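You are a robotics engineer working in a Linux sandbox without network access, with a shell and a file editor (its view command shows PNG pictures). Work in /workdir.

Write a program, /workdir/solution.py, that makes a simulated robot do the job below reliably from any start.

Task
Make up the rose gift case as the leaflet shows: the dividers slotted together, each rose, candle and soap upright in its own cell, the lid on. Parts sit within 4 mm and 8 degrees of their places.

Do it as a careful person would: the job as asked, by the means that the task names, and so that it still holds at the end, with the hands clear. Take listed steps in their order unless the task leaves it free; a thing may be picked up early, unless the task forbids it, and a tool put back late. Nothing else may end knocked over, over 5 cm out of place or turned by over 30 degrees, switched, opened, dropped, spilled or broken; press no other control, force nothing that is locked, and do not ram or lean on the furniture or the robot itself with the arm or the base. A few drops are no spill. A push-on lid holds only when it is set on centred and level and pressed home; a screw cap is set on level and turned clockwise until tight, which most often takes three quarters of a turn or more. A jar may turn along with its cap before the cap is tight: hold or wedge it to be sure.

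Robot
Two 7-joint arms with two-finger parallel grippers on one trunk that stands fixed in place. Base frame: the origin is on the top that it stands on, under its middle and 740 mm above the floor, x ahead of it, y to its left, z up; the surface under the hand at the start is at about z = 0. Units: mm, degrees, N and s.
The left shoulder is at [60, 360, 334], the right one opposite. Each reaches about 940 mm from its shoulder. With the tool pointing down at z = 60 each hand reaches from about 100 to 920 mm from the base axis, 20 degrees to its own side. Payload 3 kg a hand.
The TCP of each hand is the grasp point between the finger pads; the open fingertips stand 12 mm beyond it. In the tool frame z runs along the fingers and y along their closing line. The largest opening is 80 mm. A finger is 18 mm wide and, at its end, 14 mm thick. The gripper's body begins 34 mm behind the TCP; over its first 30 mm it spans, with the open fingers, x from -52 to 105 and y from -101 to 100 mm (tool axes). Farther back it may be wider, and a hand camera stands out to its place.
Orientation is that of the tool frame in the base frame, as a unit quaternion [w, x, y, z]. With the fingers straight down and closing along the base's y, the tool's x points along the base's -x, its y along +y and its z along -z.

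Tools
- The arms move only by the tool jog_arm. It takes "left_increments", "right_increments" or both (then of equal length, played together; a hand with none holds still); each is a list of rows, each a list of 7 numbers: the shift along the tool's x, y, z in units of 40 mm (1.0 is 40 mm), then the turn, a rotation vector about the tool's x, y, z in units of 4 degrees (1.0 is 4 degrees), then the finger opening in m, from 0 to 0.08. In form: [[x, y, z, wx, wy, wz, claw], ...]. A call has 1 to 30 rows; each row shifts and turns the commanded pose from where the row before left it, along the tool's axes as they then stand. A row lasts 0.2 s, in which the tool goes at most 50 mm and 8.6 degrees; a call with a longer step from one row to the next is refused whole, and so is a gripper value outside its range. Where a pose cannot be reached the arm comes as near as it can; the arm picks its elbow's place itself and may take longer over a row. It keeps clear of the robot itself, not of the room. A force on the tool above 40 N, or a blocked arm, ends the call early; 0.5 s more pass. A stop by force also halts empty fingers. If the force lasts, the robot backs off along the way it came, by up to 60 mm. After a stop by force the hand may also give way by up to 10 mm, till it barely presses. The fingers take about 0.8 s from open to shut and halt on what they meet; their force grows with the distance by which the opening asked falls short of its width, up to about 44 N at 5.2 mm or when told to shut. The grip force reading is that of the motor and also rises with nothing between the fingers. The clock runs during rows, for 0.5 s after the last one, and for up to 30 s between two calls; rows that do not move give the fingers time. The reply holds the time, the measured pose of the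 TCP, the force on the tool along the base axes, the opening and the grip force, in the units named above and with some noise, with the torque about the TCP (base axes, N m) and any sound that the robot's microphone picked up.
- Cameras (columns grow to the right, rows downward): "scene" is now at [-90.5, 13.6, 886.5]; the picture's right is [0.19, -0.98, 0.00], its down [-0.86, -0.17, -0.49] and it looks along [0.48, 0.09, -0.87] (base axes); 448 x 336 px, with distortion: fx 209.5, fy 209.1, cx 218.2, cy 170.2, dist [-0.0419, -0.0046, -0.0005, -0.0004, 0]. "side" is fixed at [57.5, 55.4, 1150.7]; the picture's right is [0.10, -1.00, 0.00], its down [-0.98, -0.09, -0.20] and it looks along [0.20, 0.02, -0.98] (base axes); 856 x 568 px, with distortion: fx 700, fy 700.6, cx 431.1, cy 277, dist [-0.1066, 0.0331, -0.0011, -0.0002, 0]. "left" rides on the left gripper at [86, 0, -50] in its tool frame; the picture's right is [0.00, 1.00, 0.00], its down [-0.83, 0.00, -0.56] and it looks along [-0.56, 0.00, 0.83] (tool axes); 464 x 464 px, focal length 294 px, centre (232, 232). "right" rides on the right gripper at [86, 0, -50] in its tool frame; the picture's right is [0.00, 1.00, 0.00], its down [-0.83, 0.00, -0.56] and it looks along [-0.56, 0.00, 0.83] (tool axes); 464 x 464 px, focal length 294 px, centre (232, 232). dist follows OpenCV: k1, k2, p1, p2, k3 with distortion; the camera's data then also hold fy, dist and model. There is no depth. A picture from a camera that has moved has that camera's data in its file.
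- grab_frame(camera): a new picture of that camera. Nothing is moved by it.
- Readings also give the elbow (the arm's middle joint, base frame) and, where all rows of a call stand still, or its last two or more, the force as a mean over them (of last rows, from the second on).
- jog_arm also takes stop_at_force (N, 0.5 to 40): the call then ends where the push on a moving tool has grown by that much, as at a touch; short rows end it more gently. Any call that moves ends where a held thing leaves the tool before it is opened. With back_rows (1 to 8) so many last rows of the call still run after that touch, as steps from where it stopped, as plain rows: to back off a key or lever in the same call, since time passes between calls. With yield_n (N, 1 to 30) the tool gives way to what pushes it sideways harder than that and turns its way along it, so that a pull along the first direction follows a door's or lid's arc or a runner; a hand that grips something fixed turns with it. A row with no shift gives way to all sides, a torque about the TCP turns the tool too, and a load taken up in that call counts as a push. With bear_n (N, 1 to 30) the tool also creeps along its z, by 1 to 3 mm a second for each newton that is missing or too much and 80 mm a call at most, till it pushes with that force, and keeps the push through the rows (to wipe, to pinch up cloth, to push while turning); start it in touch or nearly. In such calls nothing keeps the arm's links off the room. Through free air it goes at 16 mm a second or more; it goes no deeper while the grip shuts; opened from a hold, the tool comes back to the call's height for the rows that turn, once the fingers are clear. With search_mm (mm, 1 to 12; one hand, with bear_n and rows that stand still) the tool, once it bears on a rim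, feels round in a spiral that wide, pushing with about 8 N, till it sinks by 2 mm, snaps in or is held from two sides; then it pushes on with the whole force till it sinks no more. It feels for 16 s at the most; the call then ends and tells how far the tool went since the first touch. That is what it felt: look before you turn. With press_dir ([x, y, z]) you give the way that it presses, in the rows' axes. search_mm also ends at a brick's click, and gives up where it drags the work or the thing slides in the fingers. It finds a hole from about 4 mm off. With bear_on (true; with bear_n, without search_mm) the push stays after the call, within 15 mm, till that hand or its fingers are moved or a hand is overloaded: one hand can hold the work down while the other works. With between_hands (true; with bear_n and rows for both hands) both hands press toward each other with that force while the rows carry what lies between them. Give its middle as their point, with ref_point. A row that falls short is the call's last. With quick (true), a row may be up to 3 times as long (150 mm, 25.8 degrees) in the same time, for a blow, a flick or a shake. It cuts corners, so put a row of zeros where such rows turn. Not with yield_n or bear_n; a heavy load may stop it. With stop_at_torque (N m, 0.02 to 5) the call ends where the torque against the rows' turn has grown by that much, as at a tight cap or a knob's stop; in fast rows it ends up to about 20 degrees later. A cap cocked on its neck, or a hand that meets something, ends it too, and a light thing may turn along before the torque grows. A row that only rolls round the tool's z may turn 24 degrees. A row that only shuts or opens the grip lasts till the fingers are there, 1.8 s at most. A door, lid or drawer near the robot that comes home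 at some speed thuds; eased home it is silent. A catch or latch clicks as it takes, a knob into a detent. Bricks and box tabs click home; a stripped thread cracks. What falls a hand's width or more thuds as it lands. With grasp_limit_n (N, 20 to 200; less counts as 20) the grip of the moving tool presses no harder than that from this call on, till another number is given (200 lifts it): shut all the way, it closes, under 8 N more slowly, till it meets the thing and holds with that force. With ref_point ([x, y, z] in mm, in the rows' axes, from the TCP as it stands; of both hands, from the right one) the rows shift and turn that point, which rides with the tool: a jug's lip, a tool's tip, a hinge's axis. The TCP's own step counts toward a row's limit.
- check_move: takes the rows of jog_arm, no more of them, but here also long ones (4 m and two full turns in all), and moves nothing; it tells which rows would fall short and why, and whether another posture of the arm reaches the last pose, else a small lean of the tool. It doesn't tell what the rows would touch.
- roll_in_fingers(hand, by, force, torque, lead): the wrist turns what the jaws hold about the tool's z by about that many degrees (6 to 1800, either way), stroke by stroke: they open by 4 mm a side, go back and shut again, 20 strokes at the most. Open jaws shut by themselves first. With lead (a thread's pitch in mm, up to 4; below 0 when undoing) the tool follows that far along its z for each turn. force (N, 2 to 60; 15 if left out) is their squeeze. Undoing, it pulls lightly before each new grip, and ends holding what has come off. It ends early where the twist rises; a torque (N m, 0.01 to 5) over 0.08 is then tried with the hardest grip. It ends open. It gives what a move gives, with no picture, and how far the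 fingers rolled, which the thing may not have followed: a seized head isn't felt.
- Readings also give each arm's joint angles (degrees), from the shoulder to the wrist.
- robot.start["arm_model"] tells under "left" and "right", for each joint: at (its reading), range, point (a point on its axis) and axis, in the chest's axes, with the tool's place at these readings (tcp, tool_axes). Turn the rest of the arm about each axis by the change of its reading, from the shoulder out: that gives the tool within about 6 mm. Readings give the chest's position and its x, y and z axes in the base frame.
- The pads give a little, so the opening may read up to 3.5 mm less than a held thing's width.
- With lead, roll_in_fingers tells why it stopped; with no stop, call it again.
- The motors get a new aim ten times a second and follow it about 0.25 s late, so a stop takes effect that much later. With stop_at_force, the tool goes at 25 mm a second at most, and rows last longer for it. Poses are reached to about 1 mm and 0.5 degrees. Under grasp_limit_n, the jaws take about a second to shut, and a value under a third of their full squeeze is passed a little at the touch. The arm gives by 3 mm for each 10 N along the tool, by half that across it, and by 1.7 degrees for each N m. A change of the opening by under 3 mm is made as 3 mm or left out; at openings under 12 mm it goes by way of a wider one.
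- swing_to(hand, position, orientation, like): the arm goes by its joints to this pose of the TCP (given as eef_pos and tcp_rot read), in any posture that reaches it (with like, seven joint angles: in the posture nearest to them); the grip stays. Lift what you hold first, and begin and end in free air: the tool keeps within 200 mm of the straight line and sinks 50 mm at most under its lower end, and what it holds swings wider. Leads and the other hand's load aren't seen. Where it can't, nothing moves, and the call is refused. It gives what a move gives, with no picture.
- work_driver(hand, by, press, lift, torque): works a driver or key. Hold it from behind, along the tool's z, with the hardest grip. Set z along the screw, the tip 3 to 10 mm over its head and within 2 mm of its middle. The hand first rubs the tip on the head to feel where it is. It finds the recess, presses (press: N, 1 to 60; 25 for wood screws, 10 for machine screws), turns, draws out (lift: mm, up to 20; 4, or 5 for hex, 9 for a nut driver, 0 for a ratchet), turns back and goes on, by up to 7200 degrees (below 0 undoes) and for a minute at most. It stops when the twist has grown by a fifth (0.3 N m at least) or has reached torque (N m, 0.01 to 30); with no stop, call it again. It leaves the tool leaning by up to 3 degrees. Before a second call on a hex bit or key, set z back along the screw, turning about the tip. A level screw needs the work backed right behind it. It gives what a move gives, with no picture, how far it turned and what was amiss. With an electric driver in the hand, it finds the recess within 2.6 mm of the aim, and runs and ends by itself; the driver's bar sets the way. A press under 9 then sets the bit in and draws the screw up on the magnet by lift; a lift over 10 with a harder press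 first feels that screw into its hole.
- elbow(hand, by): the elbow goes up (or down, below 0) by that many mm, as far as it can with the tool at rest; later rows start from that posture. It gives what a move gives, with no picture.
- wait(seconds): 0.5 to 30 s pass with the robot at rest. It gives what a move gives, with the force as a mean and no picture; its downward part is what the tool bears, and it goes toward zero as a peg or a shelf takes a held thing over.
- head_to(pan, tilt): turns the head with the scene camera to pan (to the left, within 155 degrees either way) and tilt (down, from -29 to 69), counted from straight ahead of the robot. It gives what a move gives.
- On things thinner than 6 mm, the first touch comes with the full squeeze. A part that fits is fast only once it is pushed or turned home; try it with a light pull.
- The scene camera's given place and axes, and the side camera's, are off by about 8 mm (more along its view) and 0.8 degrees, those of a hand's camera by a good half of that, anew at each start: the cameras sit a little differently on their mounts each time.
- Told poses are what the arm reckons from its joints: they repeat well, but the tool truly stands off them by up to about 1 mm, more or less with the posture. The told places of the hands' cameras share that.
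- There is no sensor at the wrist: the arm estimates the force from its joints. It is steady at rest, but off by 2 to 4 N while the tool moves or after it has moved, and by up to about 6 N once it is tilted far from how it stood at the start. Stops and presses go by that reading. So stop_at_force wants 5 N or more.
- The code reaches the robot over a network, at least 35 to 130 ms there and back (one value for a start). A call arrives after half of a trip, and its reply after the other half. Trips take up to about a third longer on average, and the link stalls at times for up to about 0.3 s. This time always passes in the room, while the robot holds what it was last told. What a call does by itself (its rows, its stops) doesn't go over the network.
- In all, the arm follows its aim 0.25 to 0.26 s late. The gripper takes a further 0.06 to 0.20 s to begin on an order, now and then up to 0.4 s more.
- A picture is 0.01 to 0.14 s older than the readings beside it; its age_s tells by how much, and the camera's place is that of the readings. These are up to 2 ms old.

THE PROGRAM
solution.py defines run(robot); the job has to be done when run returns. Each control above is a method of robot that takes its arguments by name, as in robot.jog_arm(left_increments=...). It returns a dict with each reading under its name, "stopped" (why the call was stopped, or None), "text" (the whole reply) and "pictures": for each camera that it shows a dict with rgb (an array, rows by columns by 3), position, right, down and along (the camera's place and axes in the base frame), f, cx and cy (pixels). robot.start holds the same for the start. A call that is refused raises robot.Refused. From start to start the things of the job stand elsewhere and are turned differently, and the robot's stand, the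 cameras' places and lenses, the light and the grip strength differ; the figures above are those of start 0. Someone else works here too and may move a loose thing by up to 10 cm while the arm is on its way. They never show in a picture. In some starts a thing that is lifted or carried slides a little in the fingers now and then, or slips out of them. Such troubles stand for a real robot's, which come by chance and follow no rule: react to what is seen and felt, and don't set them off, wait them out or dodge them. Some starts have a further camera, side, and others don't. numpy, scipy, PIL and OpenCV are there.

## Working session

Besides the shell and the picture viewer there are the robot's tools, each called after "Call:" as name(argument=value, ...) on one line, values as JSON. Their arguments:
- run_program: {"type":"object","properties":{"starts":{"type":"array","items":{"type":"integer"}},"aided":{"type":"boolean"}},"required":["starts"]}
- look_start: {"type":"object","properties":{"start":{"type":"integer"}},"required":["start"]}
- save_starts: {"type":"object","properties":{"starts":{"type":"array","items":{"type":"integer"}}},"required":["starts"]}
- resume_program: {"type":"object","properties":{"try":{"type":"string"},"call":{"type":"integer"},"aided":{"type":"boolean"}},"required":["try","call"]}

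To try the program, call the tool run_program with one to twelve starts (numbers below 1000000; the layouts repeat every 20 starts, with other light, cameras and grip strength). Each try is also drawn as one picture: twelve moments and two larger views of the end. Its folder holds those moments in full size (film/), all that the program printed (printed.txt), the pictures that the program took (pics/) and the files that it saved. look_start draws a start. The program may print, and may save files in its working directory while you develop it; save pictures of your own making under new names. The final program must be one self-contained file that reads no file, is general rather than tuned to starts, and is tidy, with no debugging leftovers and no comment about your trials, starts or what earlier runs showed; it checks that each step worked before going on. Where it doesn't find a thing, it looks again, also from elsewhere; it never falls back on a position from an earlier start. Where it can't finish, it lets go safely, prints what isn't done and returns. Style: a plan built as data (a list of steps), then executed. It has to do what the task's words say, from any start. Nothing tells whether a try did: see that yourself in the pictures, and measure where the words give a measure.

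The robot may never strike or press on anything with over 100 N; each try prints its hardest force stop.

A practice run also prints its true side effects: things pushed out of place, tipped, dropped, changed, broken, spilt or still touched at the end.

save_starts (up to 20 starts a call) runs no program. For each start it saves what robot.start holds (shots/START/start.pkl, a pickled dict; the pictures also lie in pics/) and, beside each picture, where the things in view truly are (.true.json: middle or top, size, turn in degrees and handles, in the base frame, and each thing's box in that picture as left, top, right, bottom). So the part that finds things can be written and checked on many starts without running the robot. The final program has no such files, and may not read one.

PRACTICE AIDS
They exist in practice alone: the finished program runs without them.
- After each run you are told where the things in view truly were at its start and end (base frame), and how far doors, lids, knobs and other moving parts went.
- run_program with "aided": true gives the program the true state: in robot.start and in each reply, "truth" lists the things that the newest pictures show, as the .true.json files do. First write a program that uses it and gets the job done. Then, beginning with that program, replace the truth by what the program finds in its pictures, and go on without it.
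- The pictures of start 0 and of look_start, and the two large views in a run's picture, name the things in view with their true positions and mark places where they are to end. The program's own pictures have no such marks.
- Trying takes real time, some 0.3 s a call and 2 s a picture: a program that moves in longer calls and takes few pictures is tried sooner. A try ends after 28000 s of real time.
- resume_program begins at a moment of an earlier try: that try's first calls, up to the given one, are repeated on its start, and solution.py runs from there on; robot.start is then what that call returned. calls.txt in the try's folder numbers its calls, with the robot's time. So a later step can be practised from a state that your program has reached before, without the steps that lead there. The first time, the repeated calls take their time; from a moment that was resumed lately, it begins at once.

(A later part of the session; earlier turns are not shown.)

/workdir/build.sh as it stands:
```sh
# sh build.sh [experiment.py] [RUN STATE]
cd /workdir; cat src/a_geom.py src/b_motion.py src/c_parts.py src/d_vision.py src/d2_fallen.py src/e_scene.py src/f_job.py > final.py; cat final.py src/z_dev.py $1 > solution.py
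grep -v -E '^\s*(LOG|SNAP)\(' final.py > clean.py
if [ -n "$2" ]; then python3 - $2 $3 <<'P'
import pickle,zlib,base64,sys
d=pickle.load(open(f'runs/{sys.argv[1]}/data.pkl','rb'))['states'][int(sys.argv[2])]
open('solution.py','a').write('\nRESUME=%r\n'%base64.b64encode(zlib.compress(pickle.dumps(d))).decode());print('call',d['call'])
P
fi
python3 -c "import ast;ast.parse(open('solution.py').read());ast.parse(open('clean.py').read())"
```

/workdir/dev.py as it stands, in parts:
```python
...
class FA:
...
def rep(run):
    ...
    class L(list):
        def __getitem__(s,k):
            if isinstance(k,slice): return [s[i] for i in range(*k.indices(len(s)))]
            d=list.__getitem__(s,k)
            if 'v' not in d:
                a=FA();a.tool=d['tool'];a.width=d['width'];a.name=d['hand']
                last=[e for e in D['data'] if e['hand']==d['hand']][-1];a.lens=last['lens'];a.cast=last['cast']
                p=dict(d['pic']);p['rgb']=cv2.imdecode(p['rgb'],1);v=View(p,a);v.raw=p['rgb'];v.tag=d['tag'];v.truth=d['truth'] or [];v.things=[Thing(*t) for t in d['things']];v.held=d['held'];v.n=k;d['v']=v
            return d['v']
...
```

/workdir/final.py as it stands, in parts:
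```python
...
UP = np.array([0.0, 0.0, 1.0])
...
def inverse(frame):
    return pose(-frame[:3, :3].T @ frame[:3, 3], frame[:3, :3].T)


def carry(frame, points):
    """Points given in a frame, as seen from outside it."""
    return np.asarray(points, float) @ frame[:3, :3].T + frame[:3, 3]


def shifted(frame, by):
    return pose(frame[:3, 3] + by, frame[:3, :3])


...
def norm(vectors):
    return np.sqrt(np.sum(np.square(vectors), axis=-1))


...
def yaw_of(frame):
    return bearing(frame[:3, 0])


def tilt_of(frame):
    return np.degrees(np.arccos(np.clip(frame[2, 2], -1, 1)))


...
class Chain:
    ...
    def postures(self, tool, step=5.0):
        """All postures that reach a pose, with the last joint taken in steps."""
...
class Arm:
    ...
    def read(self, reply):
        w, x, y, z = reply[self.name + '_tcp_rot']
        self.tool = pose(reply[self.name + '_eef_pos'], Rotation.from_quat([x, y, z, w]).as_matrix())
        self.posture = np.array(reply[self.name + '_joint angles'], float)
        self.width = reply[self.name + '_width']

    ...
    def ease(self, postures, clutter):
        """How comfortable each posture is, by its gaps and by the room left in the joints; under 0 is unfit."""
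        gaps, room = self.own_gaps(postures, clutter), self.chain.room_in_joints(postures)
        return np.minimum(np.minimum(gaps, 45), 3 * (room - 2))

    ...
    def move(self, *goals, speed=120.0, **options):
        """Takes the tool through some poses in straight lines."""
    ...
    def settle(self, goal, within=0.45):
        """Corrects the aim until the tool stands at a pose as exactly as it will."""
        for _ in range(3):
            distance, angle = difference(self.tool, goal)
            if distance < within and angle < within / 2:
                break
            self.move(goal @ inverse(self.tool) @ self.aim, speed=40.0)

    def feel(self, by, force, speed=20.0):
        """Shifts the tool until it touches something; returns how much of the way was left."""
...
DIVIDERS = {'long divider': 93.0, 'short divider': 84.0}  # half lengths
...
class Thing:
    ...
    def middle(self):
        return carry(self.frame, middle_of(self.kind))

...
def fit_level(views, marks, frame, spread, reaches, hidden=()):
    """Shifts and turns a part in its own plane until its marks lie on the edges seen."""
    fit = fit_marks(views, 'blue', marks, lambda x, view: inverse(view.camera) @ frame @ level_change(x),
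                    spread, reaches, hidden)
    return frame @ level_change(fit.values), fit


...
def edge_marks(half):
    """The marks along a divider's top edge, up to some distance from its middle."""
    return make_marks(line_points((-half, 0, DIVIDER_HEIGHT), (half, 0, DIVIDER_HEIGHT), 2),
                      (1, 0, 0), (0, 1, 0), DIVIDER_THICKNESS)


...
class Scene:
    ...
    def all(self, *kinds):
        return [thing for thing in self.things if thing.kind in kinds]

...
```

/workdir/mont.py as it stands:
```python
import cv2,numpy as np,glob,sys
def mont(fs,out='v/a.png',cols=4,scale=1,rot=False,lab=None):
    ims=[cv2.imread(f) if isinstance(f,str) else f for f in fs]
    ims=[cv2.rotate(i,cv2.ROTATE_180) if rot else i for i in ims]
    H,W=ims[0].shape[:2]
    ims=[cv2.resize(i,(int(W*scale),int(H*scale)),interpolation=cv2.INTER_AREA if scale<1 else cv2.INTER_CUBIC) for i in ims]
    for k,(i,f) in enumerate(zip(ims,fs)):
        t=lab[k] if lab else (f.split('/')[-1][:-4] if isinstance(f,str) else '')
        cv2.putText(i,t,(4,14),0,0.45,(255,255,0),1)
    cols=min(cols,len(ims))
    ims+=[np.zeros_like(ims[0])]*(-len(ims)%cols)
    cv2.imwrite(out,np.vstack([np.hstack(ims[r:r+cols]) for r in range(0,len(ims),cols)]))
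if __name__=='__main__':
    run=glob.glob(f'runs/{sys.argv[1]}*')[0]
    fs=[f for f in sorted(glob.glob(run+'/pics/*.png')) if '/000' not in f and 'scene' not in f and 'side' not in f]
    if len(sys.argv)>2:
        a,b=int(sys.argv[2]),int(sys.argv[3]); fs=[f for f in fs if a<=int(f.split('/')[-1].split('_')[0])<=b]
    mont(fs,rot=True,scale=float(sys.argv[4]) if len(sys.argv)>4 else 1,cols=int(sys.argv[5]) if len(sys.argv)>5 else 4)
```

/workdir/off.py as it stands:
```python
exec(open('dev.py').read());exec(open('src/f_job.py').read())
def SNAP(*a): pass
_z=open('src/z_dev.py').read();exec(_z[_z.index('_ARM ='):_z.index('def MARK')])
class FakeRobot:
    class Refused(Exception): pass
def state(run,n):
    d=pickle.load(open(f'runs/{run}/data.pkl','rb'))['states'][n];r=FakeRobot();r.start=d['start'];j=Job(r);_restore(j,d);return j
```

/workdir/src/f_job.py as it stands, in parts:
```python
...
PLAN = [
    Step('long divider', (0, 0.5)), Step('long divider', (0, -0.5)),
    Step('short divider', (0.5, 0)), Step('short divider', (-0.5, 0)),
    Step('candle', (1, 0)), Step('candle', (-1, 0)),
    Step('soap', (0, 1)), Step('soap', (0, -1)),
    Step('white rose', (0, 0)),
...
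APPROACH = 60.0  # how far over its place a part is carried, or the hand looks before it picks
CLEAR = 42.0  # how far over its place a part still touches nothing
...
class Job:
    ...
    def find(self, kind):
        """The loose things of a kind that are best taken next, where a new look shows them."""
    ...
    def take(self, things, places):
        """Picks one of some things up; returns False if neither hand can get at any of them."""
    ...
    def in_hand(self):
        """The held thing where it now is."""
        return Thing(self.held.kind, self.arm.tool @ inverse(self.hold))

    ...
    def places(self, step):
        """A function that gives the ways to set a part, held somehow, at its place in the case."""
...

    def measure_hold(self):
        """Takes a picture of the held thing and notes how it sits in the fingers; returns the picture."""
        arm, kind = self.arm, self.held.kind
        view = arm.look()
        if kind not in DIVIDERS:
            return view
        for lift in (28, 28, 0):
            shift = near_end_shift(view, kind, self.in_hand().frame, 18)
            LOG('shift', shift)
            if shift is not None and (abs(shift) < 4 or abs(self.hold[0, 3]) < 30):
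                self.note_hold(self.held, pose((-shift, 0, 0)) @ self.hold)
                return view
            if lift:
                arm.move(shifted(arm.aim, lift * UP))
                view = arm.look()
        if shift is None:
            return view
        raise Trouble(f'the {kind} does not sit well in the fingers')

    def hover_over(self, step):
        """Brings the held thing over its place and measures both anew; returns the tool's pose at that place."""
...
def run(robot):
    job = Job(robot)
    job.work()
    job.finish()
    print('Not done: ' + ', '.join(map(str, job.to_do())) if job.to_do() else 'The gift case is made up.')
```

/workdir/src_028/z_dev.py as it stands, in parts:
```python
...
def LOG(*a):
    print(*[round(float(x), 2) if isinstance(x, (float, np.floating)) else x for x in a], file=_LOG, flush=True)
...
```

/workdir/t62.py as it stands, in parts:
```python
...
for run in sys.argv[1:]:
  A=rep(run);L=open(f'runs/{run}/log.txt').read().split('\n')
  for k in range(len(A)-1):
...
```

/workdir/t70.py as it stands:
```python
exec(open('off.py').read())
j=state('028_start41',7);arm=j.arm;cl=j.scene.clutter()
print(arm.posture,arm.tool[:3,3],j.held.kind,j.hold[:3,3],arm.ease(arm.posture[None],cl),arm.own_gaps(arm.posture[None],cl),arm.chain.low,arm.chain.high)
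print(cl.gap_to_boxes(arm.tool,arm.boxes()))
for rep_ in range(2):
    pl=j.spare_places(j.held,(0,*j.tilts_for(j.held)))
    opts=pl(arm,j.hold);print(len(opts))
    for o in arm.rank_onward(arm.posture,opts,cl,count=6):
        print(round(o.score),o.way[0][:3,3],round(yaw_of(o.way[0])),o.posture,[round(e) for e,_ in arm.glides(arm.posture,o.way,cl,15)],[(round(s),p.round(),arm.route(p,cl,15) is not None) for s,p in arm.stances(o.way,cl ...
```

```bash
cd /workdir && cat > t72.py <<'E'
exec(open('dev.py').read())
np.set_printoptions(precision=1)
rows=[]
for run in sys.argv[1:]:
  run=run.split('/')[-1]
  A=rep(run);L=open(f'runs/{run}/log.txt').read().split('\n')
  for k in range(len(A)-1):
    d=list.__getitem__(A,k);e=list.__getitem__(A,k+1)
    if 'measure_hold' not in d['tag'] or d['held'][0] not in DIVIDERS or 'measure_hold' in e['tag']: continue
    kind,hold=d['held'];i=[n for n,l in enumerate(L) if l.startswith(f'  pic {k} ')][0]
    low=[l for l in L[i:i+25] if l.startswith('lowered')]
    v=A[k];mine=d['tool']@inverse(hold);c=carry(mine,13*UP);R=mine[:3,:3]
    f2,fit=fit_level([v],edge_marks(DIVIDERS[kind]-4),mine,[0.1,4,2],(8,4,3))
    f3,fit3=fit_level([v],edge_marks(DIVIDERS[kind]-4),mine,[0.1,4,0.01],(8,4,3))
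    sg=np.sign(hold[1,1])
    rel=np.nan
    if d['truth']:
      t=min([t for t in d['truth'] if t['name']==kind],key=lambda t:norm(t['centre']-c))
      case=[Thing(*x) for x in e['things'] if x[0]=='case'][0].frame;tc=[x for x in d['truth'] if x['name']=='gift case']
      if tc:
        ce=((np.array(tc[0]['centre'])-case[:3,3])*(1,1,0))@R;he=(t['centre']-c)@R;rel=(he-ce)[1]
    print(run,k,d['hand'][0],kind[:5],hold[:3,3],round(tilt_of(hold)),'edge %.2f yaw %.2f | %.2f'%(sg*fit.values[1],fit.values[2],sg*fit3.values[1]),fit.met.sum(),fit.shown.sum(),'rel %.2f'%(sg*rel),[l[l.rfind('['):] for l in low[:3]])
    rows.append((sg*fit3.values[1],sg*rel))
r=np.array(rows);r=r[np.isfinite(r).all(1)]
if len(r): print(r.mean(0)*10,r.std(0)*10,(r[:,0]-r[:,1]).std(),np.corrcoef(r.T)[0,1])
E
python3 t72.py runs/026* runs/028*
```

```text
026_start20 71 l long  [60.2 -0.  28. ] 168 edge -0.00 yaw 0.00 | -0.00 0 0 rel -1.21 ['[-1.2 -0.4  0.9]']
026_start20 100 l long  [-18.2  -0.   19.4] 180 edge -0.44 yaw 0.02 | -0.46 35 35 rel -1.40 ['[ 0.6  0.1 -0.5]']
026_start20 108 l short [11.7  0.  19. ] 180 edge -1.35 yaw 0.15 | -1.52 16 17 rel -1.87 ['[ 1.1 -0.3  0.1]']
026_start20 114 l short [11.8 -0.  23.9] 180 edge -0.23 yaw 0.10 | -0.34 16 33 rel -0.88 ['[-0.3  0.1 -0.2]']
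026_start23 19 r long  [-18.3   0.   28.6] 180 edge 1.16 yaw -0.02 | 1.18 28 31 rel 0.88 ['[ 0.4 -0.3  0.5]']
026_start23 25 r long  [18.1 -0.  27.8] 180 edge 0.89 yaw 0.01 | 0.88 30 30 rel 0.32 ['[0.5 0.3 0.7]']
026_start23 31 r short [-45.2   0.   24.1] 168 edge 0.00 yaw 0.00 | 0.00 0 0 rel 1.06 ['[-0.2  0.4  0.4]']
026_start23 39 r short [-65.4  -0.   23.5] 168 edge 0.00 yaw 0.00 | 0.00 0 0 rel 0.75 ['[ 0.4 -0.6  1.1]']
026_start24 23 l long  [72.1  0.  23.8] 168 edge -0.00 yaw 0.00 | -0.00 0 0 rel 0.32 ['[-0.  -0.4  0.7]']
026_start24 33 l long  [17.5  0.  23. ] 156 edge -0.09 yaw 0.07 | -0.18 23 26 rel 0.03 ['[-0.5  0.  -0.8]']
026_start24 48 l short [66.1  0.  24.3] 180 edge -0.00 yaw 0.00 | -0.00 0 0 rel 0.76 ['[ 0.1  0.4 -0.1]']
026_start24 58 r short [11.3  0.  23.3] 156 edge 0.49 yaw -0.12 | 0.61 22 26 rel 0.86 ['[-0.1 -0.3 -0.2]']
026_start26 19 r long  [-60.2  -0.   23.7] 168 edge 0.00 yaw 0.00 | 0.00 0 0 rel -0.21 ['[-0.1 -0.7  1.2]']
026_start26 25 r long  [-71.9  -0.   23.8] 168 edge 0.00 yaw 0.00 | 0.00 0 0 rel -1.24 ['[-0.4 -0.7  0.4]']
026_start26 31 l short [12.1  0.  23. ] 168 edge 0.60 yaw 0.14 | 0.43 13 13 rel 1.22 ['[0.  0.5 0.6]']
026_start26 37 l short [45.4  0.  23.5] 180 edge 0.44 yaw -0.23 | 0.81 2 2 rel 1.03 ['[-0.2  0.4 -0.4]']
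026_start27 19 r long  [-44.6   0.   28. ] 180 edge 0.01 yaw 0.11 | -0.14 10 10 rel 0.09 ['[-0.   0.5  0.4]']
026_start27 37 r long  [-18.1   0.   23.9] 180 edge 1.21 yaw -0.01 | 1.22 23 25 rel 1.24 ['[-0.1  0.3  0.5]']
026_start27 43 l short [54.4  0.  23.7] 180 edge -0.95 yaw 0.37 | -0.97 6 12 rel -0.40 ['[-0.  -0.3  0. ]']
026_start27 50 l short [54.6 -0.  23.8] 168 edge -0.53 yaw -0.06 | -0.59 29 29 rel -0.68 ['[-0.2 -0.5  1.2]']
026_start28 19 r long  [-17.6   0.   23.7] 180 edge 0.62 yaw -0.04 | 0.66 11 20 rel 1.24 ['[-0.8  0.3 -0.2]']
026_start28 25 r long  [-17.5  -0.   19. ] 180 edge 0.09 yaw -0.02 | 0.11 18 18 rel -0.21 ['[ 0.6 -0.2  0.6]']
026_start28 31 l short [65.5  0.  24. ] 168 edge -0.00 yaw 0.00 | -0.00 0 0 rel 1.33 ['[-0.2  0.2  0.7]']
026_start28 41 l short [-12.1  -0.   23.7] 168 edge 0.24 yaw -0.03 | 0.26 22 26 rel 0.87 ['[ 0.1 -0.2  0.2]']
026_start30 19 r long  [-45.   -0.   27.8] 180 edge -1.01 yaw -0.08 | -0.89 10 10 rel -1.82 ['[ 0.6 -0.6  0.1]']
026_start30 25 r long  [-71.7  -0.   28.5] 180 edge 0.00 yaw 0.00 | 0.00 0 0 rel -0.47 ['[-0.3 -0.1  0.5]']
026_start30 31 l short [45.   0.  24.5] 180 edge 1.21 yaw 0.54 | 0.47 4 13 rel 0.04 ['[-0.   0.1  0.3]']
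026_start30 37 l short [44.7 -0.  23.7] 180 edge 0.67 yaw 0.01 | 0.66 8 11 rel 0.74 ['[-0.  -0.1 -0.4]']
026_start31 23 l long  [18.4  0.  23.8] 168 edge 0.28 yaw -0.03 | 0.31 23 23 rel -0.36 ['[-0.6  0.4  0.4]']
026_start31 37 l long  [17.6  0.  24.2] 168 edge -0.61 yaw 0.00 | -0.62 21 24 rel -0.35 ['[0.7 0.3 9.5]']
026_start31 45 l long  [-18.2   0.   26.4] 156 edge -0.29 yaw -0.36 | 0.09 24 27 rel 0.51 ['[-0.1  0.1 -0.5]']
026_start31 51 l short [54.8  0.  23.7] 180 edge -0.00 yaw 0.00 | -0.00 0 0 rel -0.63 ['[0.6 0.1 0.6]']
026_start31 57 l short [55.2 -0.  24.2] 168 edge -0.00 yaw 0.00 | -0.00 0 0 rel 0.47 ['[0.5 0.4 0.1]']
026_start32 19 r long  [-18.    0.   29.1] 180 edge 0.26 yaw 0.12 | 0.11 24 24 rel 0.89 ['[-0.1 -0.4  0.6]']
026_start32 25 r long  [-45.4   0.   27.8] 180 edge 0.00 yaw 0.00 | 0.00 0 10 rel 0.86 ['[ 0.1 -0.4 -0.3]']
026_start32 31 l short [44.8 -0.  23.3] 168 edge -0.00 yaw 0.00 | -0.00 0 0 rel 0.81 ['[0.2 0.1 0.2]']
026_start32 37 l short [65.6  0.  24. ] 168 edge -0.00 yaw 0.00 | -0.00 0 0 rel 0.08 ['[ 0.1 -0.1  0.3]']
026_start33 25 r long  [-71.6   0.   23.1] 168 edge 0.00 yaw 0.00 | 0.00 0 0 rel 0.23 ['[-0.3 -0.3  0.5]']
026_start33 31 r long  [-72.1   0.   23.7] 168 edge 0.00 yaw 0.00 | 0.00 0 0 rel -0.06 ['[-0.1 -1.2  0.9]']
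026_start33 37 l short [65.6  0.  23.7] 168 edge -0.00 yaw 0.00 | -0.00 0 0 rel 0.46 ['[-0.1  0.1  0.6]']
026_start33 43 l short [66.1 -0.  23.7] 168 edge -0.00 yaw 0.00 | -0.00 0 0 rel 1.13 ['[-0.8  0.3  0.8]']
026_start35 19 r long  [-44.8   0.   24.1] 168 edge -0.70 yaw 0.25 | -1.10 2 2 rel -1.72 ['[-0.8 -0.4  0.5]']
026_start35 25 r long  [-60.4  -0.   23.5] 168 edge 0.00 yaw 0.00 | 0.00 0 0 rel -1.27 ['[ 0.6  0.1 10.2]']
026_start35 32 l long  [-18.2  -0.   27.9] 180 edge -0.29 yaw 0.06 | -0.34 4 23 rel 0.63 ['[ 0.  -0.1  0.1]']
026_start35 38 l short [55.2 -0.  23. ] 168 edge -0.00 yaw 0.00 | -0.00 0 0 rel -0.03 ['[-0.2 -0.5  0.6]']
026_start35 48 r short [11.6  0.  23.8] 168 edge -0.54 yaw -0.10 | -0.45 29 29 rel -0.89 ['[-0.2  0.   0.3]']
026_start37 19 r long  [-60.    0.   27.6] 180 edge 0.77 yaw -0.12 | 0.73 5 7 rel 0.66 ['[ 0.1 -0.1 -0.3]']
026_start37 25 r long  [-71.5   0.   27.8] 180 edge 0.50 yaw -0.38 | 0.43 5 5 rel 0.20 ['[ 0.4  0.4 -0.6]']
026_start37 31 l short [11.6  0.  24.1] 180 edge -0.47 yaw 0.03 | -0.52 15 20 rel 0.51 ['[-0.1 -0.1  1.8]']
026_start37 37 l short [44.6  0.  23.9] 180 edge -0.97 yaw 0.21 | -1.25 3 3 rel -1.22 ['[ 0.1 -0.6  0.3]']
028_start40 19 r long  [-44.8   0.   24.2] 180 edge 0.00 yaw 0.00 | 0.00 0 7 rel nan ['[ 0.6 -0.1  0.1]']
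028_start40 25 l long  [71.9  0.  28.5] 168 edge -0.00 yaw 0.00 | -0.00 0 0 rel nan ['[-0.  -0.3  0.6]']
028_start40 31 l short [12.5 -0.  19.5] 180 edge -0.89 yaw 0.31 | -1.26 16 16 rel nan ['[-0.3 -0.7  0.1]']
028_start40 37 l short [11.6  0.  23.9] 180 edge -1.05 yaw 0.20 | -1.27 19 19 rel nan ['[ 0.1 -1.   0.3]']
028_start41 19 r long  [-72.6  -0.   28.2] 180 edge 0.00 yaw 0.00 | 0.00 0 0 rel nan ['[-0.2 -0.2  0.1]']
028_start41 33 l long  [-18.    0.   23.5] 156 edge 0.50 yaw 0.04 | 0.46 23 25 rel nan ['[-0.1 -0.1 -0.6]']
028_start41 39 l short [11.7  0.  23.3] 180 edge 1.41 yaw 0.07 | 1.33 19 19 rel nan ['[-0.5 -0.7 24.7]', '[ 1.7  0.3 24.8]', '[-2.   0.3 23.6]']
028_start41 45 l short [11.9  0.  23.5] 180 edge 1.28 yaw 0.08 | 1.19 18 19 rel nan ['[ 0.5  0.3 23.3]', '[ 1.4  0.2 22.7]', '[-1.2  0.1 13.1]']
028_start41 50 r short [-12.5   0.   23.9] 168 edge 0.44 yaw -0.06 | 0.50 17 22 rel nan ['[ 0.4 -0.4  0.6]']
028_start41 56 l short [45.1 -0.  23.3] 180 edge 0.02 yaw 0.11 | -0.12 3 3 rel nan ['[ 0.4 -0.7  0.2]']
028_start42 19 r long  [-44.7   0.   28.4] 180 edge -0.24 yaw -0.53 | 0.51 8 10 rel nan ['[ 0.7 -0.4  0. ]']
028_start42 25 r long  [-60.1   0.   27.9] 180 edge 0.00 yaw 0.00 | 0.00 0 2 rel nan ['[ 0.4 -0.6  3. ]']
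028_start42 31 l short [45.3 -0.  23.7] 168 edge -0.00 yaw 0.00 | -0.00 0 0 rel nan ['[-0.1 -0.3  0.2]']
028_start42 37 l short [65.8  0.  24.1] 168 edge -0.00 yaw 0.00 | -0.00 0 0 rel nan ['[-0.1 -0.3  1. ]']
028_start43 19 r long  [-17.7  -0.   27.8] 180 edge 0.41 yaw -0.15 | 0.60 25 28 rel nan ['[0.2 0.  0.2]']
028_start43 25 r long  [17.6  0.  23.7] 180 edge 0.28 yaw -0.10 | 0.39 27 27 rel nan ['[-0.4  0.   0.3]']
028_start43 31 r short [-55.3   0.   24.3] 180 edge 0.00 yaw 0.00 | 0.00 0 6 rel nan ['[0.9 0.1 0. ]']
028_start43 37 r short [-65.8  -0.   24.2] 168 edge 0.00 yaw 0.00 | 0.00 0 0 rel nan ['[0.2 0.3 0.7]']
028_start44 23 l long  [72.2  0.  23.4] 168 edge -0.00 yaw 0.00 | -0.00 0 0 rel nan ['[-0.2 -0.3  0.5]']
028_start44 34 l long  [17.8 -0.  22.4] 156 edge 0.46 yaw 0.25 | 0.16 17 25 rel nan ['[-1.3 -0.2 -0.2]']
028_start44 40 l short [11.8  0.  24.2] 180 edge -0.61 yaw -0.09 | -0.51 24 24 rel nan ['[-0.7  0.1  0.1]']
028_start44 50 l short [-12.1  -0.   23.7] 156 edge -0.53 yaw -0.20 | -0.34 22 23 rel nan ['[0.4 0.3 9.3]']
028_start45 19 r long  [-59.7   0.   28.2] 168 edge 0.00 yaw 0.00 | 0.00 0 0 rel nan ['[ 1.1 -0.2  1.5]']
028_start45 25 r long  [-72.3   0.   23.4] 180 edge 0.00 yaw 0.00 | 0.00 0 1 rel nan ['[0.4 0.3 0.4]']
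028_start45 31 l short [11.8  0.  23.5] 168 edge -0.53 yaw -0.10 | -0.41 12 13 rel nan ['[0.5 0.6 0.9]']
028_start45 37 r short [-66.1   0.   23.5] 180 edge 0.00 yaw 0.00 | 0.00 0 0 rel nan ['[ 0.  -0.5  0. ]']
028_start46 19 r long  [-60.1   0.   24.1] 168 edge -0.83 yaw -0.25 | -1.21 5 5 rel nan ['[ 0.5 -0.2  0. ]']
028_start46 27 r long  [-71.7  -0.   23.5] 168 edge -1.33 yaw 0.07 | -1.29 45 47 rel nan ['[0.3 0.1 0. ]']
028_start46 33 l short [11.7  0.  24.5] 168 edge 1.09 yaw 0.11 | 0.95 13 13 rel nan ['[-0.3  0.1  0.6]']
028_start46 39 l short [45.3 -0.  24.4] 180 edge 0.31 yaw -0.10 | 0.46 2 2 rel nan ['[-0.2 -0.3 -0.1]']
028_start47 19 r long  [-17.6   0.   27.5] 180 edge -0.60 yaw 0.05 | -0.66 23 23 rel nan ['[0.  0.1 0.2]']
028_start47 25 r long  [-44.7  -0.   28. ] 180 edge -0.85 yaw -0.12 | -0.68 5 10 rel nan ['[-0.3 -0.3  0.3]']
028_start47 31 l short [55.5  0.  23.5] 180 edge 0.02 yaw 0.08 | 0.01 4 12 rel nan ['[0.6 0.7 0. ]']
028_start47 39 l short [55.   0.  23.8] 168 edge -0.00 yaw 0.00 | -0.00 0 0 rel nan ['[-0.1 -1.1  0.4]']
028_start48 19 r long  [-18.3  -0.   24.3] 180 edge -0.77 yaw -0.13 | -0.61 14 29 rel nan ['[0.3 0.1 0.3]']
028_start48 25 r long  [-17.5   0.   19.4] 180 edge -0.80 yaw -0.07 | -0.71 17 24 rel nan ['[-0.2 -0.1 -0.3]']
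028_start48 33 l short [66.2  0.  22.8] 168 edge -0.00 yaw 0.00 | -0.00 0 0 rel nan ['[0.1 0.7 0.6]']
028_start48 43 l short [11.7  0.  19. ] 168 edge -0.41 yaw 0.23 | -0.64 22 22 rel nan ['[0.3 0.2 1.4]']
028_start49 19 r long  [-59.4   0.   23.4] 168 edge 0.00 yaw 0.00 | 0.00 0 0 rel nan ['[-0.2  0.3 -0.1]']
028_start49 25 r long  [-71.7   0.   23.3] 168 edge 0.00 yaw 0.00 | 0.00 0 0 rel nan ['[ 0.2 -0.5  0.3]']
028_start49 31 l short [54.5 -0.  24. ] 168 edge -0.00 yaw 0.00 | -0.00 0 0 rel nan ['[-0.4  0.7  0.9]']
028_start49 37 l short [54.5  0.  24.2] 168 edge -0.00 yaw 0.00 | -0.00 0 0 rel nan ['[-0.2  0.4  0.7]']
028_start50 19 r long  [-45.2  -0.   27.6] 180 edge 0.86 yaw 0.05 | 0.81 19 26 rel nan ['[-0.3 -0.   0. ]']
028_start50 25 r long  [-72.3   0.   27.5] 180 edge 0.44 yaw 0.07 | 0.45 9 16 rel nan ['[0.2 0.4 0.4]']
028_start50 31 l short [44.4 -0.  23.9] 180 edge -0.69 yaw 0.04 | -0.00 3 3 rel nan ['[ 0.4 -0.3 -0.2]']
028_start50 37 l short [45.9 -0.  24.3] 180 edge 0.26 yaw 0.16 | 0.14 10 17 rel nan ['[ 0.  -0.3  0.1]']
028_start51 23 l long  [18.1  0.  23.7] 168 edge -0.05 yaw -0.07 | 0.03 24 34 rel nan ['[ 0.4 -1.2  1. ]']
028_start51 37 l long  [-18.2   0.   22.7] 156 edge 0.22 yaw 0.25 | -0.05 24 28 rel nan ['[-0.1  1.1  0.2]']
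028_start51 43 l short [55.2 -0.  23.7] 180 edge 0.50 yaw 0.51 | 0.67 8 14 rel nan ['[-0.1 -0.2  0.7]']
028_start51 49 l short [54.1 -0.  24.4] 168 edge -0.00 yaw 0.00 | -0.00 0 0 rel nan ['[0.1 0.7 1. ]']
[-0.1  0.7] [5.5 8.8] 0.6467934514857229 0.6806100089264399
```

```bash
cd /workdir && cat >> t70.py <<'E'
P=np.array([o.way[1][:3,3] for o in opts]);print(np.unique(P.round(-1),axis=0), j.held.middle())
for o in opts[:6]:
    ps=arm.chain.postures(o.way[-1]);print(o.way[1][:3,3],round(yaw_of(o.way[1])),len(ps), len(ps) and arm.ease(ps,cl).max())
E
python3 t70.py
```

```text
[  15.7    1.5   22.8  152.8   -0.5   26.  -140.6] [386.5  98.1 130.7] short divider [10.79  0.   23.5 ] [38.8] [38.8] [-164.  -99. -164.    6. -164.  -33. -209.] [164.  99. 164. 174. 164. 179. 119.]
30.0
156
153
[[ 280. -580.   20.]
 [ 280. -560.   20.]
 [ 280. -530.   20.]
 [ 280. -520.   20.]
 [ 280. -500.   20.]
 [ 280. -490.   20.]
 [ 280. -480.   20.]
 [ 280. -470.   20.]
 [ 280. -460.   20.]
 [ 280. -450.   20.]
 [ 280. -440.   20.]
 [ 280. -430.   20.]
 [ 280. -420.   20.]
 [ 290. -510.   20.]
 [ 290. -490.   20.]
 [ 290. -460.   20.]
 [ 300. -570.   20.]
 [ 300. -550.   20.]
 [ 300. -540.   20.]
 [ 300. -530.   20.]
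 [ 300. -520.   20.]
 [ 300. -510.   20.]
 [ 300. -500.   20.]
 [ 300. -490.   20.]
 [ 300. -480.   20.]
 [ 300. -470.   20.]
 [ 300. -460.   20.]
 [ 300. -450.   20.]
 [ 300. -440.   20.]
 [ 300. -430.   20.]
 [ 300. -420.   20.]
 [ 310. -580.   20.]
 [ 310. -560.   20.]
 [ 310. -530.   20.]
 [ 310. -520.   20.]
 [ 310. -510.   20.]
 [ 310. -490.   20.]
 [ 310. -480.   20.]
 [ 310. -470.   20.]
 [ 310. -460.   20.]
 [ 310. -440.   20.]
 [ 320. -570.   20.]
 [ 320. -530.   20.]
 [ 320. -520.   20.]
 [ 320. -510.   20.]
 [ 320. -490.   20.]
 [ 320. -480.   20.]
 [ 320. -470.   20.]
 [ 320. -460.   20.]
 [ 330. -570.   20.]
 [ 330. -560.   20.]
 [ 330. -550.   20.]
 [ 330. -540.   20.]
 [ 330. -530.   20.]
 [ 330. -500.   20.]
 [ 330. -490.   20.]
 [ 330. -480.   20.]
 [ 330. -470.   20.]
 [ 330. -450.   20.]
 [ 330. -440.   20.]
 [ 340. -560.   20.]
 [ 340. -540.   20.]
 [ 340. -510.   20.]
 [ 340. -490.   20.]
 [ 340. -460.   20.]
 [ 340. -440.   20.]
 [ 350. -580.   20.]
 [ 350. -560.   20.]
 [ 350. -550.   20.]
 [ 350. -540.   20.]
 [ 350. -530.   20.]
 [ 350. -520.   20.]
 [ 350. -510.   20.]
 [ 350. -500.   20.]
 [ 350. -480.   20.]
 [ 350. -470.   20.]
 [ 350. -460.   20.]
 [ 360. -580.   20.]
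 [ 360. -540.   20.]
 [ 360. -530.   20.]
 [ 360. -520.   20.]
 [ 360. -490.   20.]
 [ 360. -470.   20.]
 [ 360. -440.   20.]
 [ 370. -570.   20.]
 [ 370. -520.   20.]
 [ 370. -510.   20.]
 [ 370. -480.   20.]
 [ 370. -460.   20.]
 [ 380. -570.   20.]
 [ 380. -550.   20.]
 [ 380. -540.   20.]
 [ 380. -530.   20.]
 [ 380. -520.   20.]
 [ 380. -500.   20.]
 [ 380. -490.   20.]
 [ 380. -480.   20.]
 [ 380. -470.   20.]
 [ 380. -440.   20.]
 [ 390. -560.   20.]
 [ 400. -560.   20.]
 [ 400. -530.   20.]
 [ 400. -520.   20.]
 [ 400. -510.   20.]
 [ 400. -500.   20.]
 [ 400. -480.   20.]
 [ 400. -470.   20.]
 [ 400. -460.   20.]
 [ 410. -520.   20.]
 [ 410. -490.   20.]
 [ 420. -530.   20.]
 [ 420. -510.   20.]
 [ 430. -500.   20.]
 [ 430. -470.   20.]
 [ 450. -530.   20.]
 [ 450. -500.   20.]
 [ 460. -560.   20.]
 [ 480. -520.   20.]
 [ 510. -460.   20.]
 [ 520. -490.   20.]] [ 290.51 -377.05   13.  ]
[ 282.31 -417.44   23.5 ] 135 0 0
[ 297.69 -432.56   23.5 ] -45 0 0
[ 279.21 -425.09   23.5 ] -180 0 0
[ 300.79 -424.91   23.5 ] 0 0 0
[ 282.31 -442.44   23.5 ] 135 0 0
[ 297.69 -457.56   23.5 ] -45 0 0
```

```bash
cd /workdir && cat > x/s.py <<'E'

def _main(robot):
    job = Job(robot); scene = job.scene; step = PLAN[2]
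    things = job.find(step.kind); job.take(things, job.places(step))
    arm, tool = job.arm, job.hover_over(step)
    for off in ((0, 0), (0, 2.0), (2.0, -2.5), (-2.5, 0)):
        fr = job.in_hand().frame
        above = shifted(tool, CLEAR * UP + fr[:3, :2] @ off)
        arm.move(above, speed=60); arm.settle(above)
        arm.feel(-CLEAR * UP, 8, speed=15)
        LOG('lowered', off, arm.tool[:3, 3] - tool[:3, 3])
        for _ in range(2):
            if arm.tool[2, 3] - tool[2, 3] > 5:
                r = robot.jog_arm(**{arm.name + '_increments': [[0.0] * 7] * 2}, bear_n=8, search_mm=3, press_dir=(-arm.tool[2, :3]).tolist())
                arm.read(r); arm.aim = arm.tool
                LOG('searched', arm.tool[:3, 3] - tool[:3, 3], r['stopped'], r['text'][:400])
        arm.move(shifted(arm.aim, (tool[2, 3] + APPROACH - arm.aim[2, 3]) * UP), speed=40)
        tool = job.hover_over(step)
MAIN = _main
E
sh build.sh x/s.py 028_start41 4
```

```text
call 196
```

Call:
resume_program(try="028_start41", call=196, aided=true)

```text
start 41: the program ran to its end; ended at 365 s after 67 calls; force stops 0; side effects: giftcase short1 is still touched; picture: runs/029_start41/film.png
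truly, at the start (base frame, mm): gift case middle [378.0, 69.0, 16.0], turned -89.0 degrees; long divider middle [216.0, 367.0, 21.0], turned -78.0 degrees; short divider middle [227.0, -233.0, 21.0], turned -90.0 degrees; long divider middle [256.0, 375.0, 21.0], turned -78.0 degrees; short divider middle [267.0, -232.0, 21.0], turned -90.0 degrees; votive candle middle [327.0, -154.0, 28.0], turned -90.0 degrees; votive candle middle [327.0, -232.0, 28.0], turned -90.0 degrees; rose bloom middle [322.0, -293.0, 29.0], turned 83.0 degrees; rose bloom middle [538.0, -321.0, 18.0], turned 89.0 degrees; rose bloom middle [478.0, -211.0, 29.0], turned -105.0 degrees; rose bloom middle [281.0, -71.0, 18.0], turned 1.0 degrees; round soap middle [469.0, -100.0, 24.0], turned 111.0 degrees; round soap middle [401.0, -288.0, 27.0], turned -1.0 degrees; rose bloom middle [436.0, -385.0, 18.0], turned 178.0 degrees; clear case lid middle [405.0, 388.0, 48.0], turned -76.0 degrees; gift case trimmings board middle [357.0, -232.0, 9.0], turned -90.0 degrees
truly, at the end (base frame, mm): gift case middle [379.0, 67.0, 16.0], turned -90.0 degrees; long divider middle [406.0, 67.0, 18.0], turned -90.0 degrees; short divider middle [228.0, -233.0, 21.0], turned -90.0 degrees; long divider middle [352.0, 66.0, 18.0], turned -90.0 degrees; short divider middle [377.0, 97.0, 78.0], turned 180.0 degrees; votive candle middle [327.0, -154.0, 28.0], turned -90.0 degrees; votive candle middle [328.0, -232.0, 28.0], turned -90.0 degrees; rose bloom middle [322.0, -293.0, 29.0], turned 83.0 degrees; rose bloom middle [538.0, -321.0, 18.0], turned 89.0 degrees; rose bloom middle [478.0, -211.0, 29.0], turned -105.0 degrees; rose bloom middle [281.0, -71.0, 18.0], turned 1.0 degrees; round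 soap middle [469.0, -100.0, 24.0], turned 111.0 degrees; round soap middle [401.0, -288.0, 27.0], turned -1.0 degrees; rose bloom middle [436.0, -385.0, 18.0], turned 178.0 degrees; clear case lid middle [440.0, 400.0, 48.0], turned -31.0 degrees; gift case leaflet middle [633.0, 10.0, 133.0], turned -89.0 degrees
```

```bash
cd /workdir && grep -v '  pic' runs/029_start41/log.txt | cut -c1-560 | sed -n '14,100p'
```

```text
  ## 214 jog_a l 285.5 [ 268.1 -220.3   31.6] [ 65  39   5 110  -6  31 -15] 2 F [ 0.3 -0.5  2.4] w 2.3  
gripped 2.3
  ## 215 jog_a l 286.4 [ 267.9 -220.5   44. ] [ 65  38   5 111  -6  32 -15] 2 F [ 0.7  0.4 -1.4] w 2.3  
  ## 216 jog_a l 287.8 [ 268.5 -220.6   94.3] [ 64  32   6 112  -6  37 -16] 4 F [ 0.8 -1.1 -1.4] w 2.3  
  ## 218 jog_a l 291.6 [389.6 100.7  89.2] [  20    9   17  152  -10   19 -134] 15 F [0.4 0.8 2.3] w 2.3  
shift 0.9
case [-2.4  0.1 -0.5  0.   0.   0.1] 0.84
  ## 221 jog_a l 293.8 [389.2  98.7  71.2] [  21   13   15  152  -13   16 -131] 2 F [0.4 0.3 1.7] w 2.3  
  ## 222 jog_a l 294.6 [389.5  97.2  71. ] [  21   13   15  151  -13   16 -131] 1 F [-0.2  0.6 -0.3] w 2.3  
  ## 223 jog_a l 295.4 [389.8  97.6  70.9] [  20   13   16  152  -12   16 -132] 1 F [ 0.9 -1.8 -0.4] w 2.3  
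  ## 224 jog_a l 296.2 [390.1  97.8  71.3] [  20   13   16  151  -12   16 -132] 1 F [ 1.  -1.5 -0.5] w 2.3  
  ## 225 jog_a l 299.8 [390.5  98.5  29.9] [  25   21   10  149  -19   10 -127] 15 F [ 0.  -0.6  3.4] w 2.3  
lowered (0, 0) [0.6 0.7 0.8]
  ## 226 jog_a l 301.9 [389.6  98.6  89.3] [  18   10   19  152   -9   19 -134] 8 F [-1.  -1.9 -0.9] w 2.3  
  ## 228 jog_a l 302.9 [388.7  97.9  89.3] [  18   10   18  152  -10   19 -133] 1 F [-0.1 -1.   1.3] w 2.3  
shift -0.5
case [-1.1  0.3 -0.3  0.   0.  -0. ] 0.84
  ## 231 jog_a l 305.0 [388.8  99.2  71.3] [  19   13   16  152  -14   17 -131] 2 F [-0.5  1.3  2. ] w 2.3  
  ## 232 jog_a l 305.8 [390.8  99.   71.7] [  19   13   16  152  -14   16 -131] 1 F [-0.1  0.7  3.5] w 2.3  
  ## 233 jog_a l 306.6 [389.6  98.9  71.4] [  19   13   16  152  -14   16 -130] 1 F [1.5 0.8 4.1] w 2.3  
  ## 234 jog_a l 307.3 [390.1  98.9  70.5] [  19   13   17  152  -14   16 -131] 1 F [1.2 0.6 1.9] w 2.3  
  ## 235 jog_a l 310.9 [390.9  98.7  28.9] [  26   21    9  149  -18   10 -128] 15 F [0.6 2.4 0. ] w 2.3  
lowered (0, 2.0) [ 0.7  1.9 -0.2]
  ## 236 jog_a l 313.0 [389.9  98.6  89.3] [  20   10   17  152   -9   19 -134] 8 F [ 0.1 -0.3 -2.7] w 2.3  
  ## 238 jog_a l 314.0 [389.2  97.2  89.2] [  20   10   17  152   -9   19 -134] 1 F [-0.7  0.3 -1.4] w 2.3  
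shift 0.1
case [ 0.1 -0.1 -0.4  0.1  0.1 -0. ] 0.84
  ## 241 jog_a l 316.2 [391.   95.4  71.3] [  21   13   15  151  -13   17 -131] 2 F [-0.4  1.9 -0.2] w 2.3  
  ## 242 jog_a l 317.0 [392.7  93.6  71.6] [  22   13   15  151  -13   16 -131] 1 F [-0.8  1.6  0.4] w 2.3  
  ## 243 jog_a l 317.8 [391.6  95.   70.1] [  21   14   15  151  -13   17 -131] 1 F [-2.4 -0.8  0.1] w 2.3  
  ## 244 jog_a l 318.5 [392.7  94.2  71.4] [  21   14   15  151  -12   16 -132] 1 F [-2.1  1.7 -1.2] w 2.3  
  ## 245 jog_a l 320.7 [393.1  93.7  54.5] [  22   17   13  150  -15   14 -130] 15 F [-0.6  0.4  1.8] w 2.3 stopped in row 8 (left hand): the force on the tool changed by as much as was asked; the commanded pose now lies on the row's line, as far along as the tool got 
lowered (2.0, -2.5) [ 2.8 -3.2 25.4]
  ## 246 jog_a l 330.6 [390.7  98.5  28.4] [  24   21   10  149  -20   10 -126] 2 F [-0.2  1.2  5.4] w 2.3 stopped in row 2 (left hand): it sank and bears again, or is held from two sides; the commanded pose is now the measured one 
searched [ 0.4  1.6 -0.7] stopped in row 2 (left hand): it sank and bears again, or is held from two sides; the commanded pose is now the measured one time_s: 330.6
left_eef_pos: [390.7, 98.5, 28.4]
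left_tcp_rot: [0.001, 1.0, 0.004, 0.001]
left_force: [-0.2, 1.2, 5.4]
left_mean force: [0.26, 0.28, 7.28]
left_ft_torque: [-0.11, -0.05, 0.05]
left_width: 2.3
left_grip_force: 32.7
left_joint angles: [24.1, 21.3, 9.9, 149.2, -20.3, 10.3, -126.2]
left_elbow: [228.1, 269.1, 598.8]
right_eef_pos: [399.9, -469.7, 559.9]
right_tcp_rot: [-0.001, 0.174, 0.9
  ## 247 jog_a l 332.7 [390.6  98.6  89.4] [  16   10   20  152  -10   19 -134] 8 F [ 0.6 -0.5 -0.9] w 2.3  
  ## 249 jog_a l 333.7 [390.8  96.9  89. ] [  16   10   20  152  -10   19 -134] 1 F [ 0.2 -0.2 -1.1] w 2.3  
shift 0.1
case [-0.   0.3 -0.4  0.1  0.1 -0. ] 0.85
  ## 252 jog_a l 335.9 [387.2  96.6  71.1] [  18   13   18  152  -14   16 -130] 2 F [ 1.1 -0.2  0.9] w 2.3  
  ## 253 jog_a l 336.7 [388.   96.9  71.1] [  19   13   17  152  -15   16 -129] 1 F [0.  0.4 0.7] w 2.3  
  ## 254 jog_a l 337.5 [387.2  96.8  71. ] [  19   13   17  152  -15   16 -129] 1 F [-0.3  0.8  0.6] w 2.3  
  ## 255 jog_a l 338.2 [387.2  97.   70.9] [  18   13   17  152  -15   16 -130] 1 F [0.6 0.1 1.2] w 2.3  
  ## 256 jog_a l 340.6 [387.5  97.7  51.5] [  20   17   15  151  -18   14 -128] 15 F [-0.1  0.2  0.1] w 2.3 stopped in row 9 (left hand): the force on the tool changed by as much as was asked; the commanded pose now lies on the row's line, as far along as the tool got 
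lowered (-2.5, 0) [-2.4  0.8 22.4]
  ## 257 jog_a l 343.6 [389.   97.8  42.7] [  18   19   17  150  -17   14 -129] 2 F [ 1.5 -1.8  1.6] w 2.3 stopped in row 2 (left hand): it sank and bears again, or is held from two sides; the commanded pose is now the measured one 
searched [-0.9  0.9 13.6] stopped in row 2 (left hand): it sank and bears again, or is held from two sides; the commanded pose is now the measured one time_s: 343.6
left_eef_pos: [389.0, 97.8, 42.7]
left_tcp_rot: [0.004, 1.0, 0.008, -0.016]
left_force: [1.5, -1.8, 1.6]
left_mean force: [0.52, 1.78, 5.9]
left_ft_torque: [0.15, 0.1, 0.13]
left_width: 2.3
left_grip_force: 32.1
left_joint angles: [17.7, 18.9, 16.6, 149.5, -16.6, 14.1, -129.4]
left_elbow: [221.9, 284.2, 606.9]
right_eef_pos: [399.9, -469.7, 559.9]
right_tcp_rot: [-0.001, 0.174, 0.985
  ## 258 jog_a l 360.8 [388.7  97.4  42.2] [  17   19   17  149  -19   14 -127] 2 F [1.2 3.2 9. ] w 2.3  
searched [-1.2  0.5 13.1] None time_s: 360.8
left_eef_pos: [388.7, 97.4, 42.2]
left_tcp_rot: [0.002, 1.0, 0.013, -0.014]
left_force: [1.2, 3.2, 9.0]
left_mean force: [0.78, -0.25, 7.85]
left_ft_torque: [-0.08, -0.07, 0.07]
left_width: 2.3
left_grip_force: 32.9
left_joint angles: [16.9, 19.2, 17.2, 149.4, -18.7, 14.1, -127.1]
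left_elbow: [222.8, 285.0, 607.2]
right_eef_pos: [399.9, -469.6, 560.0]
right_tcp_rot: [-0.001, 0.174, 0
  ## 259 jog_a l 362.5 [387.6  98.   86. ] [  10   11   26  151  -10   20 -134] 6 F [-0.1 -1.9 -0.6] w 2.3  
  ## 261 jog_a l 363.6 [389.1  96.5  86.3] [  12   11   24  152  -13   19 -132] 1 F [-2.  -0.9 -0.5] w 2.3  
shift -0.5
case [-1.1 -1.2 -0.4  0.   0.1 -0.2] 0.84
cpu 6.21
```

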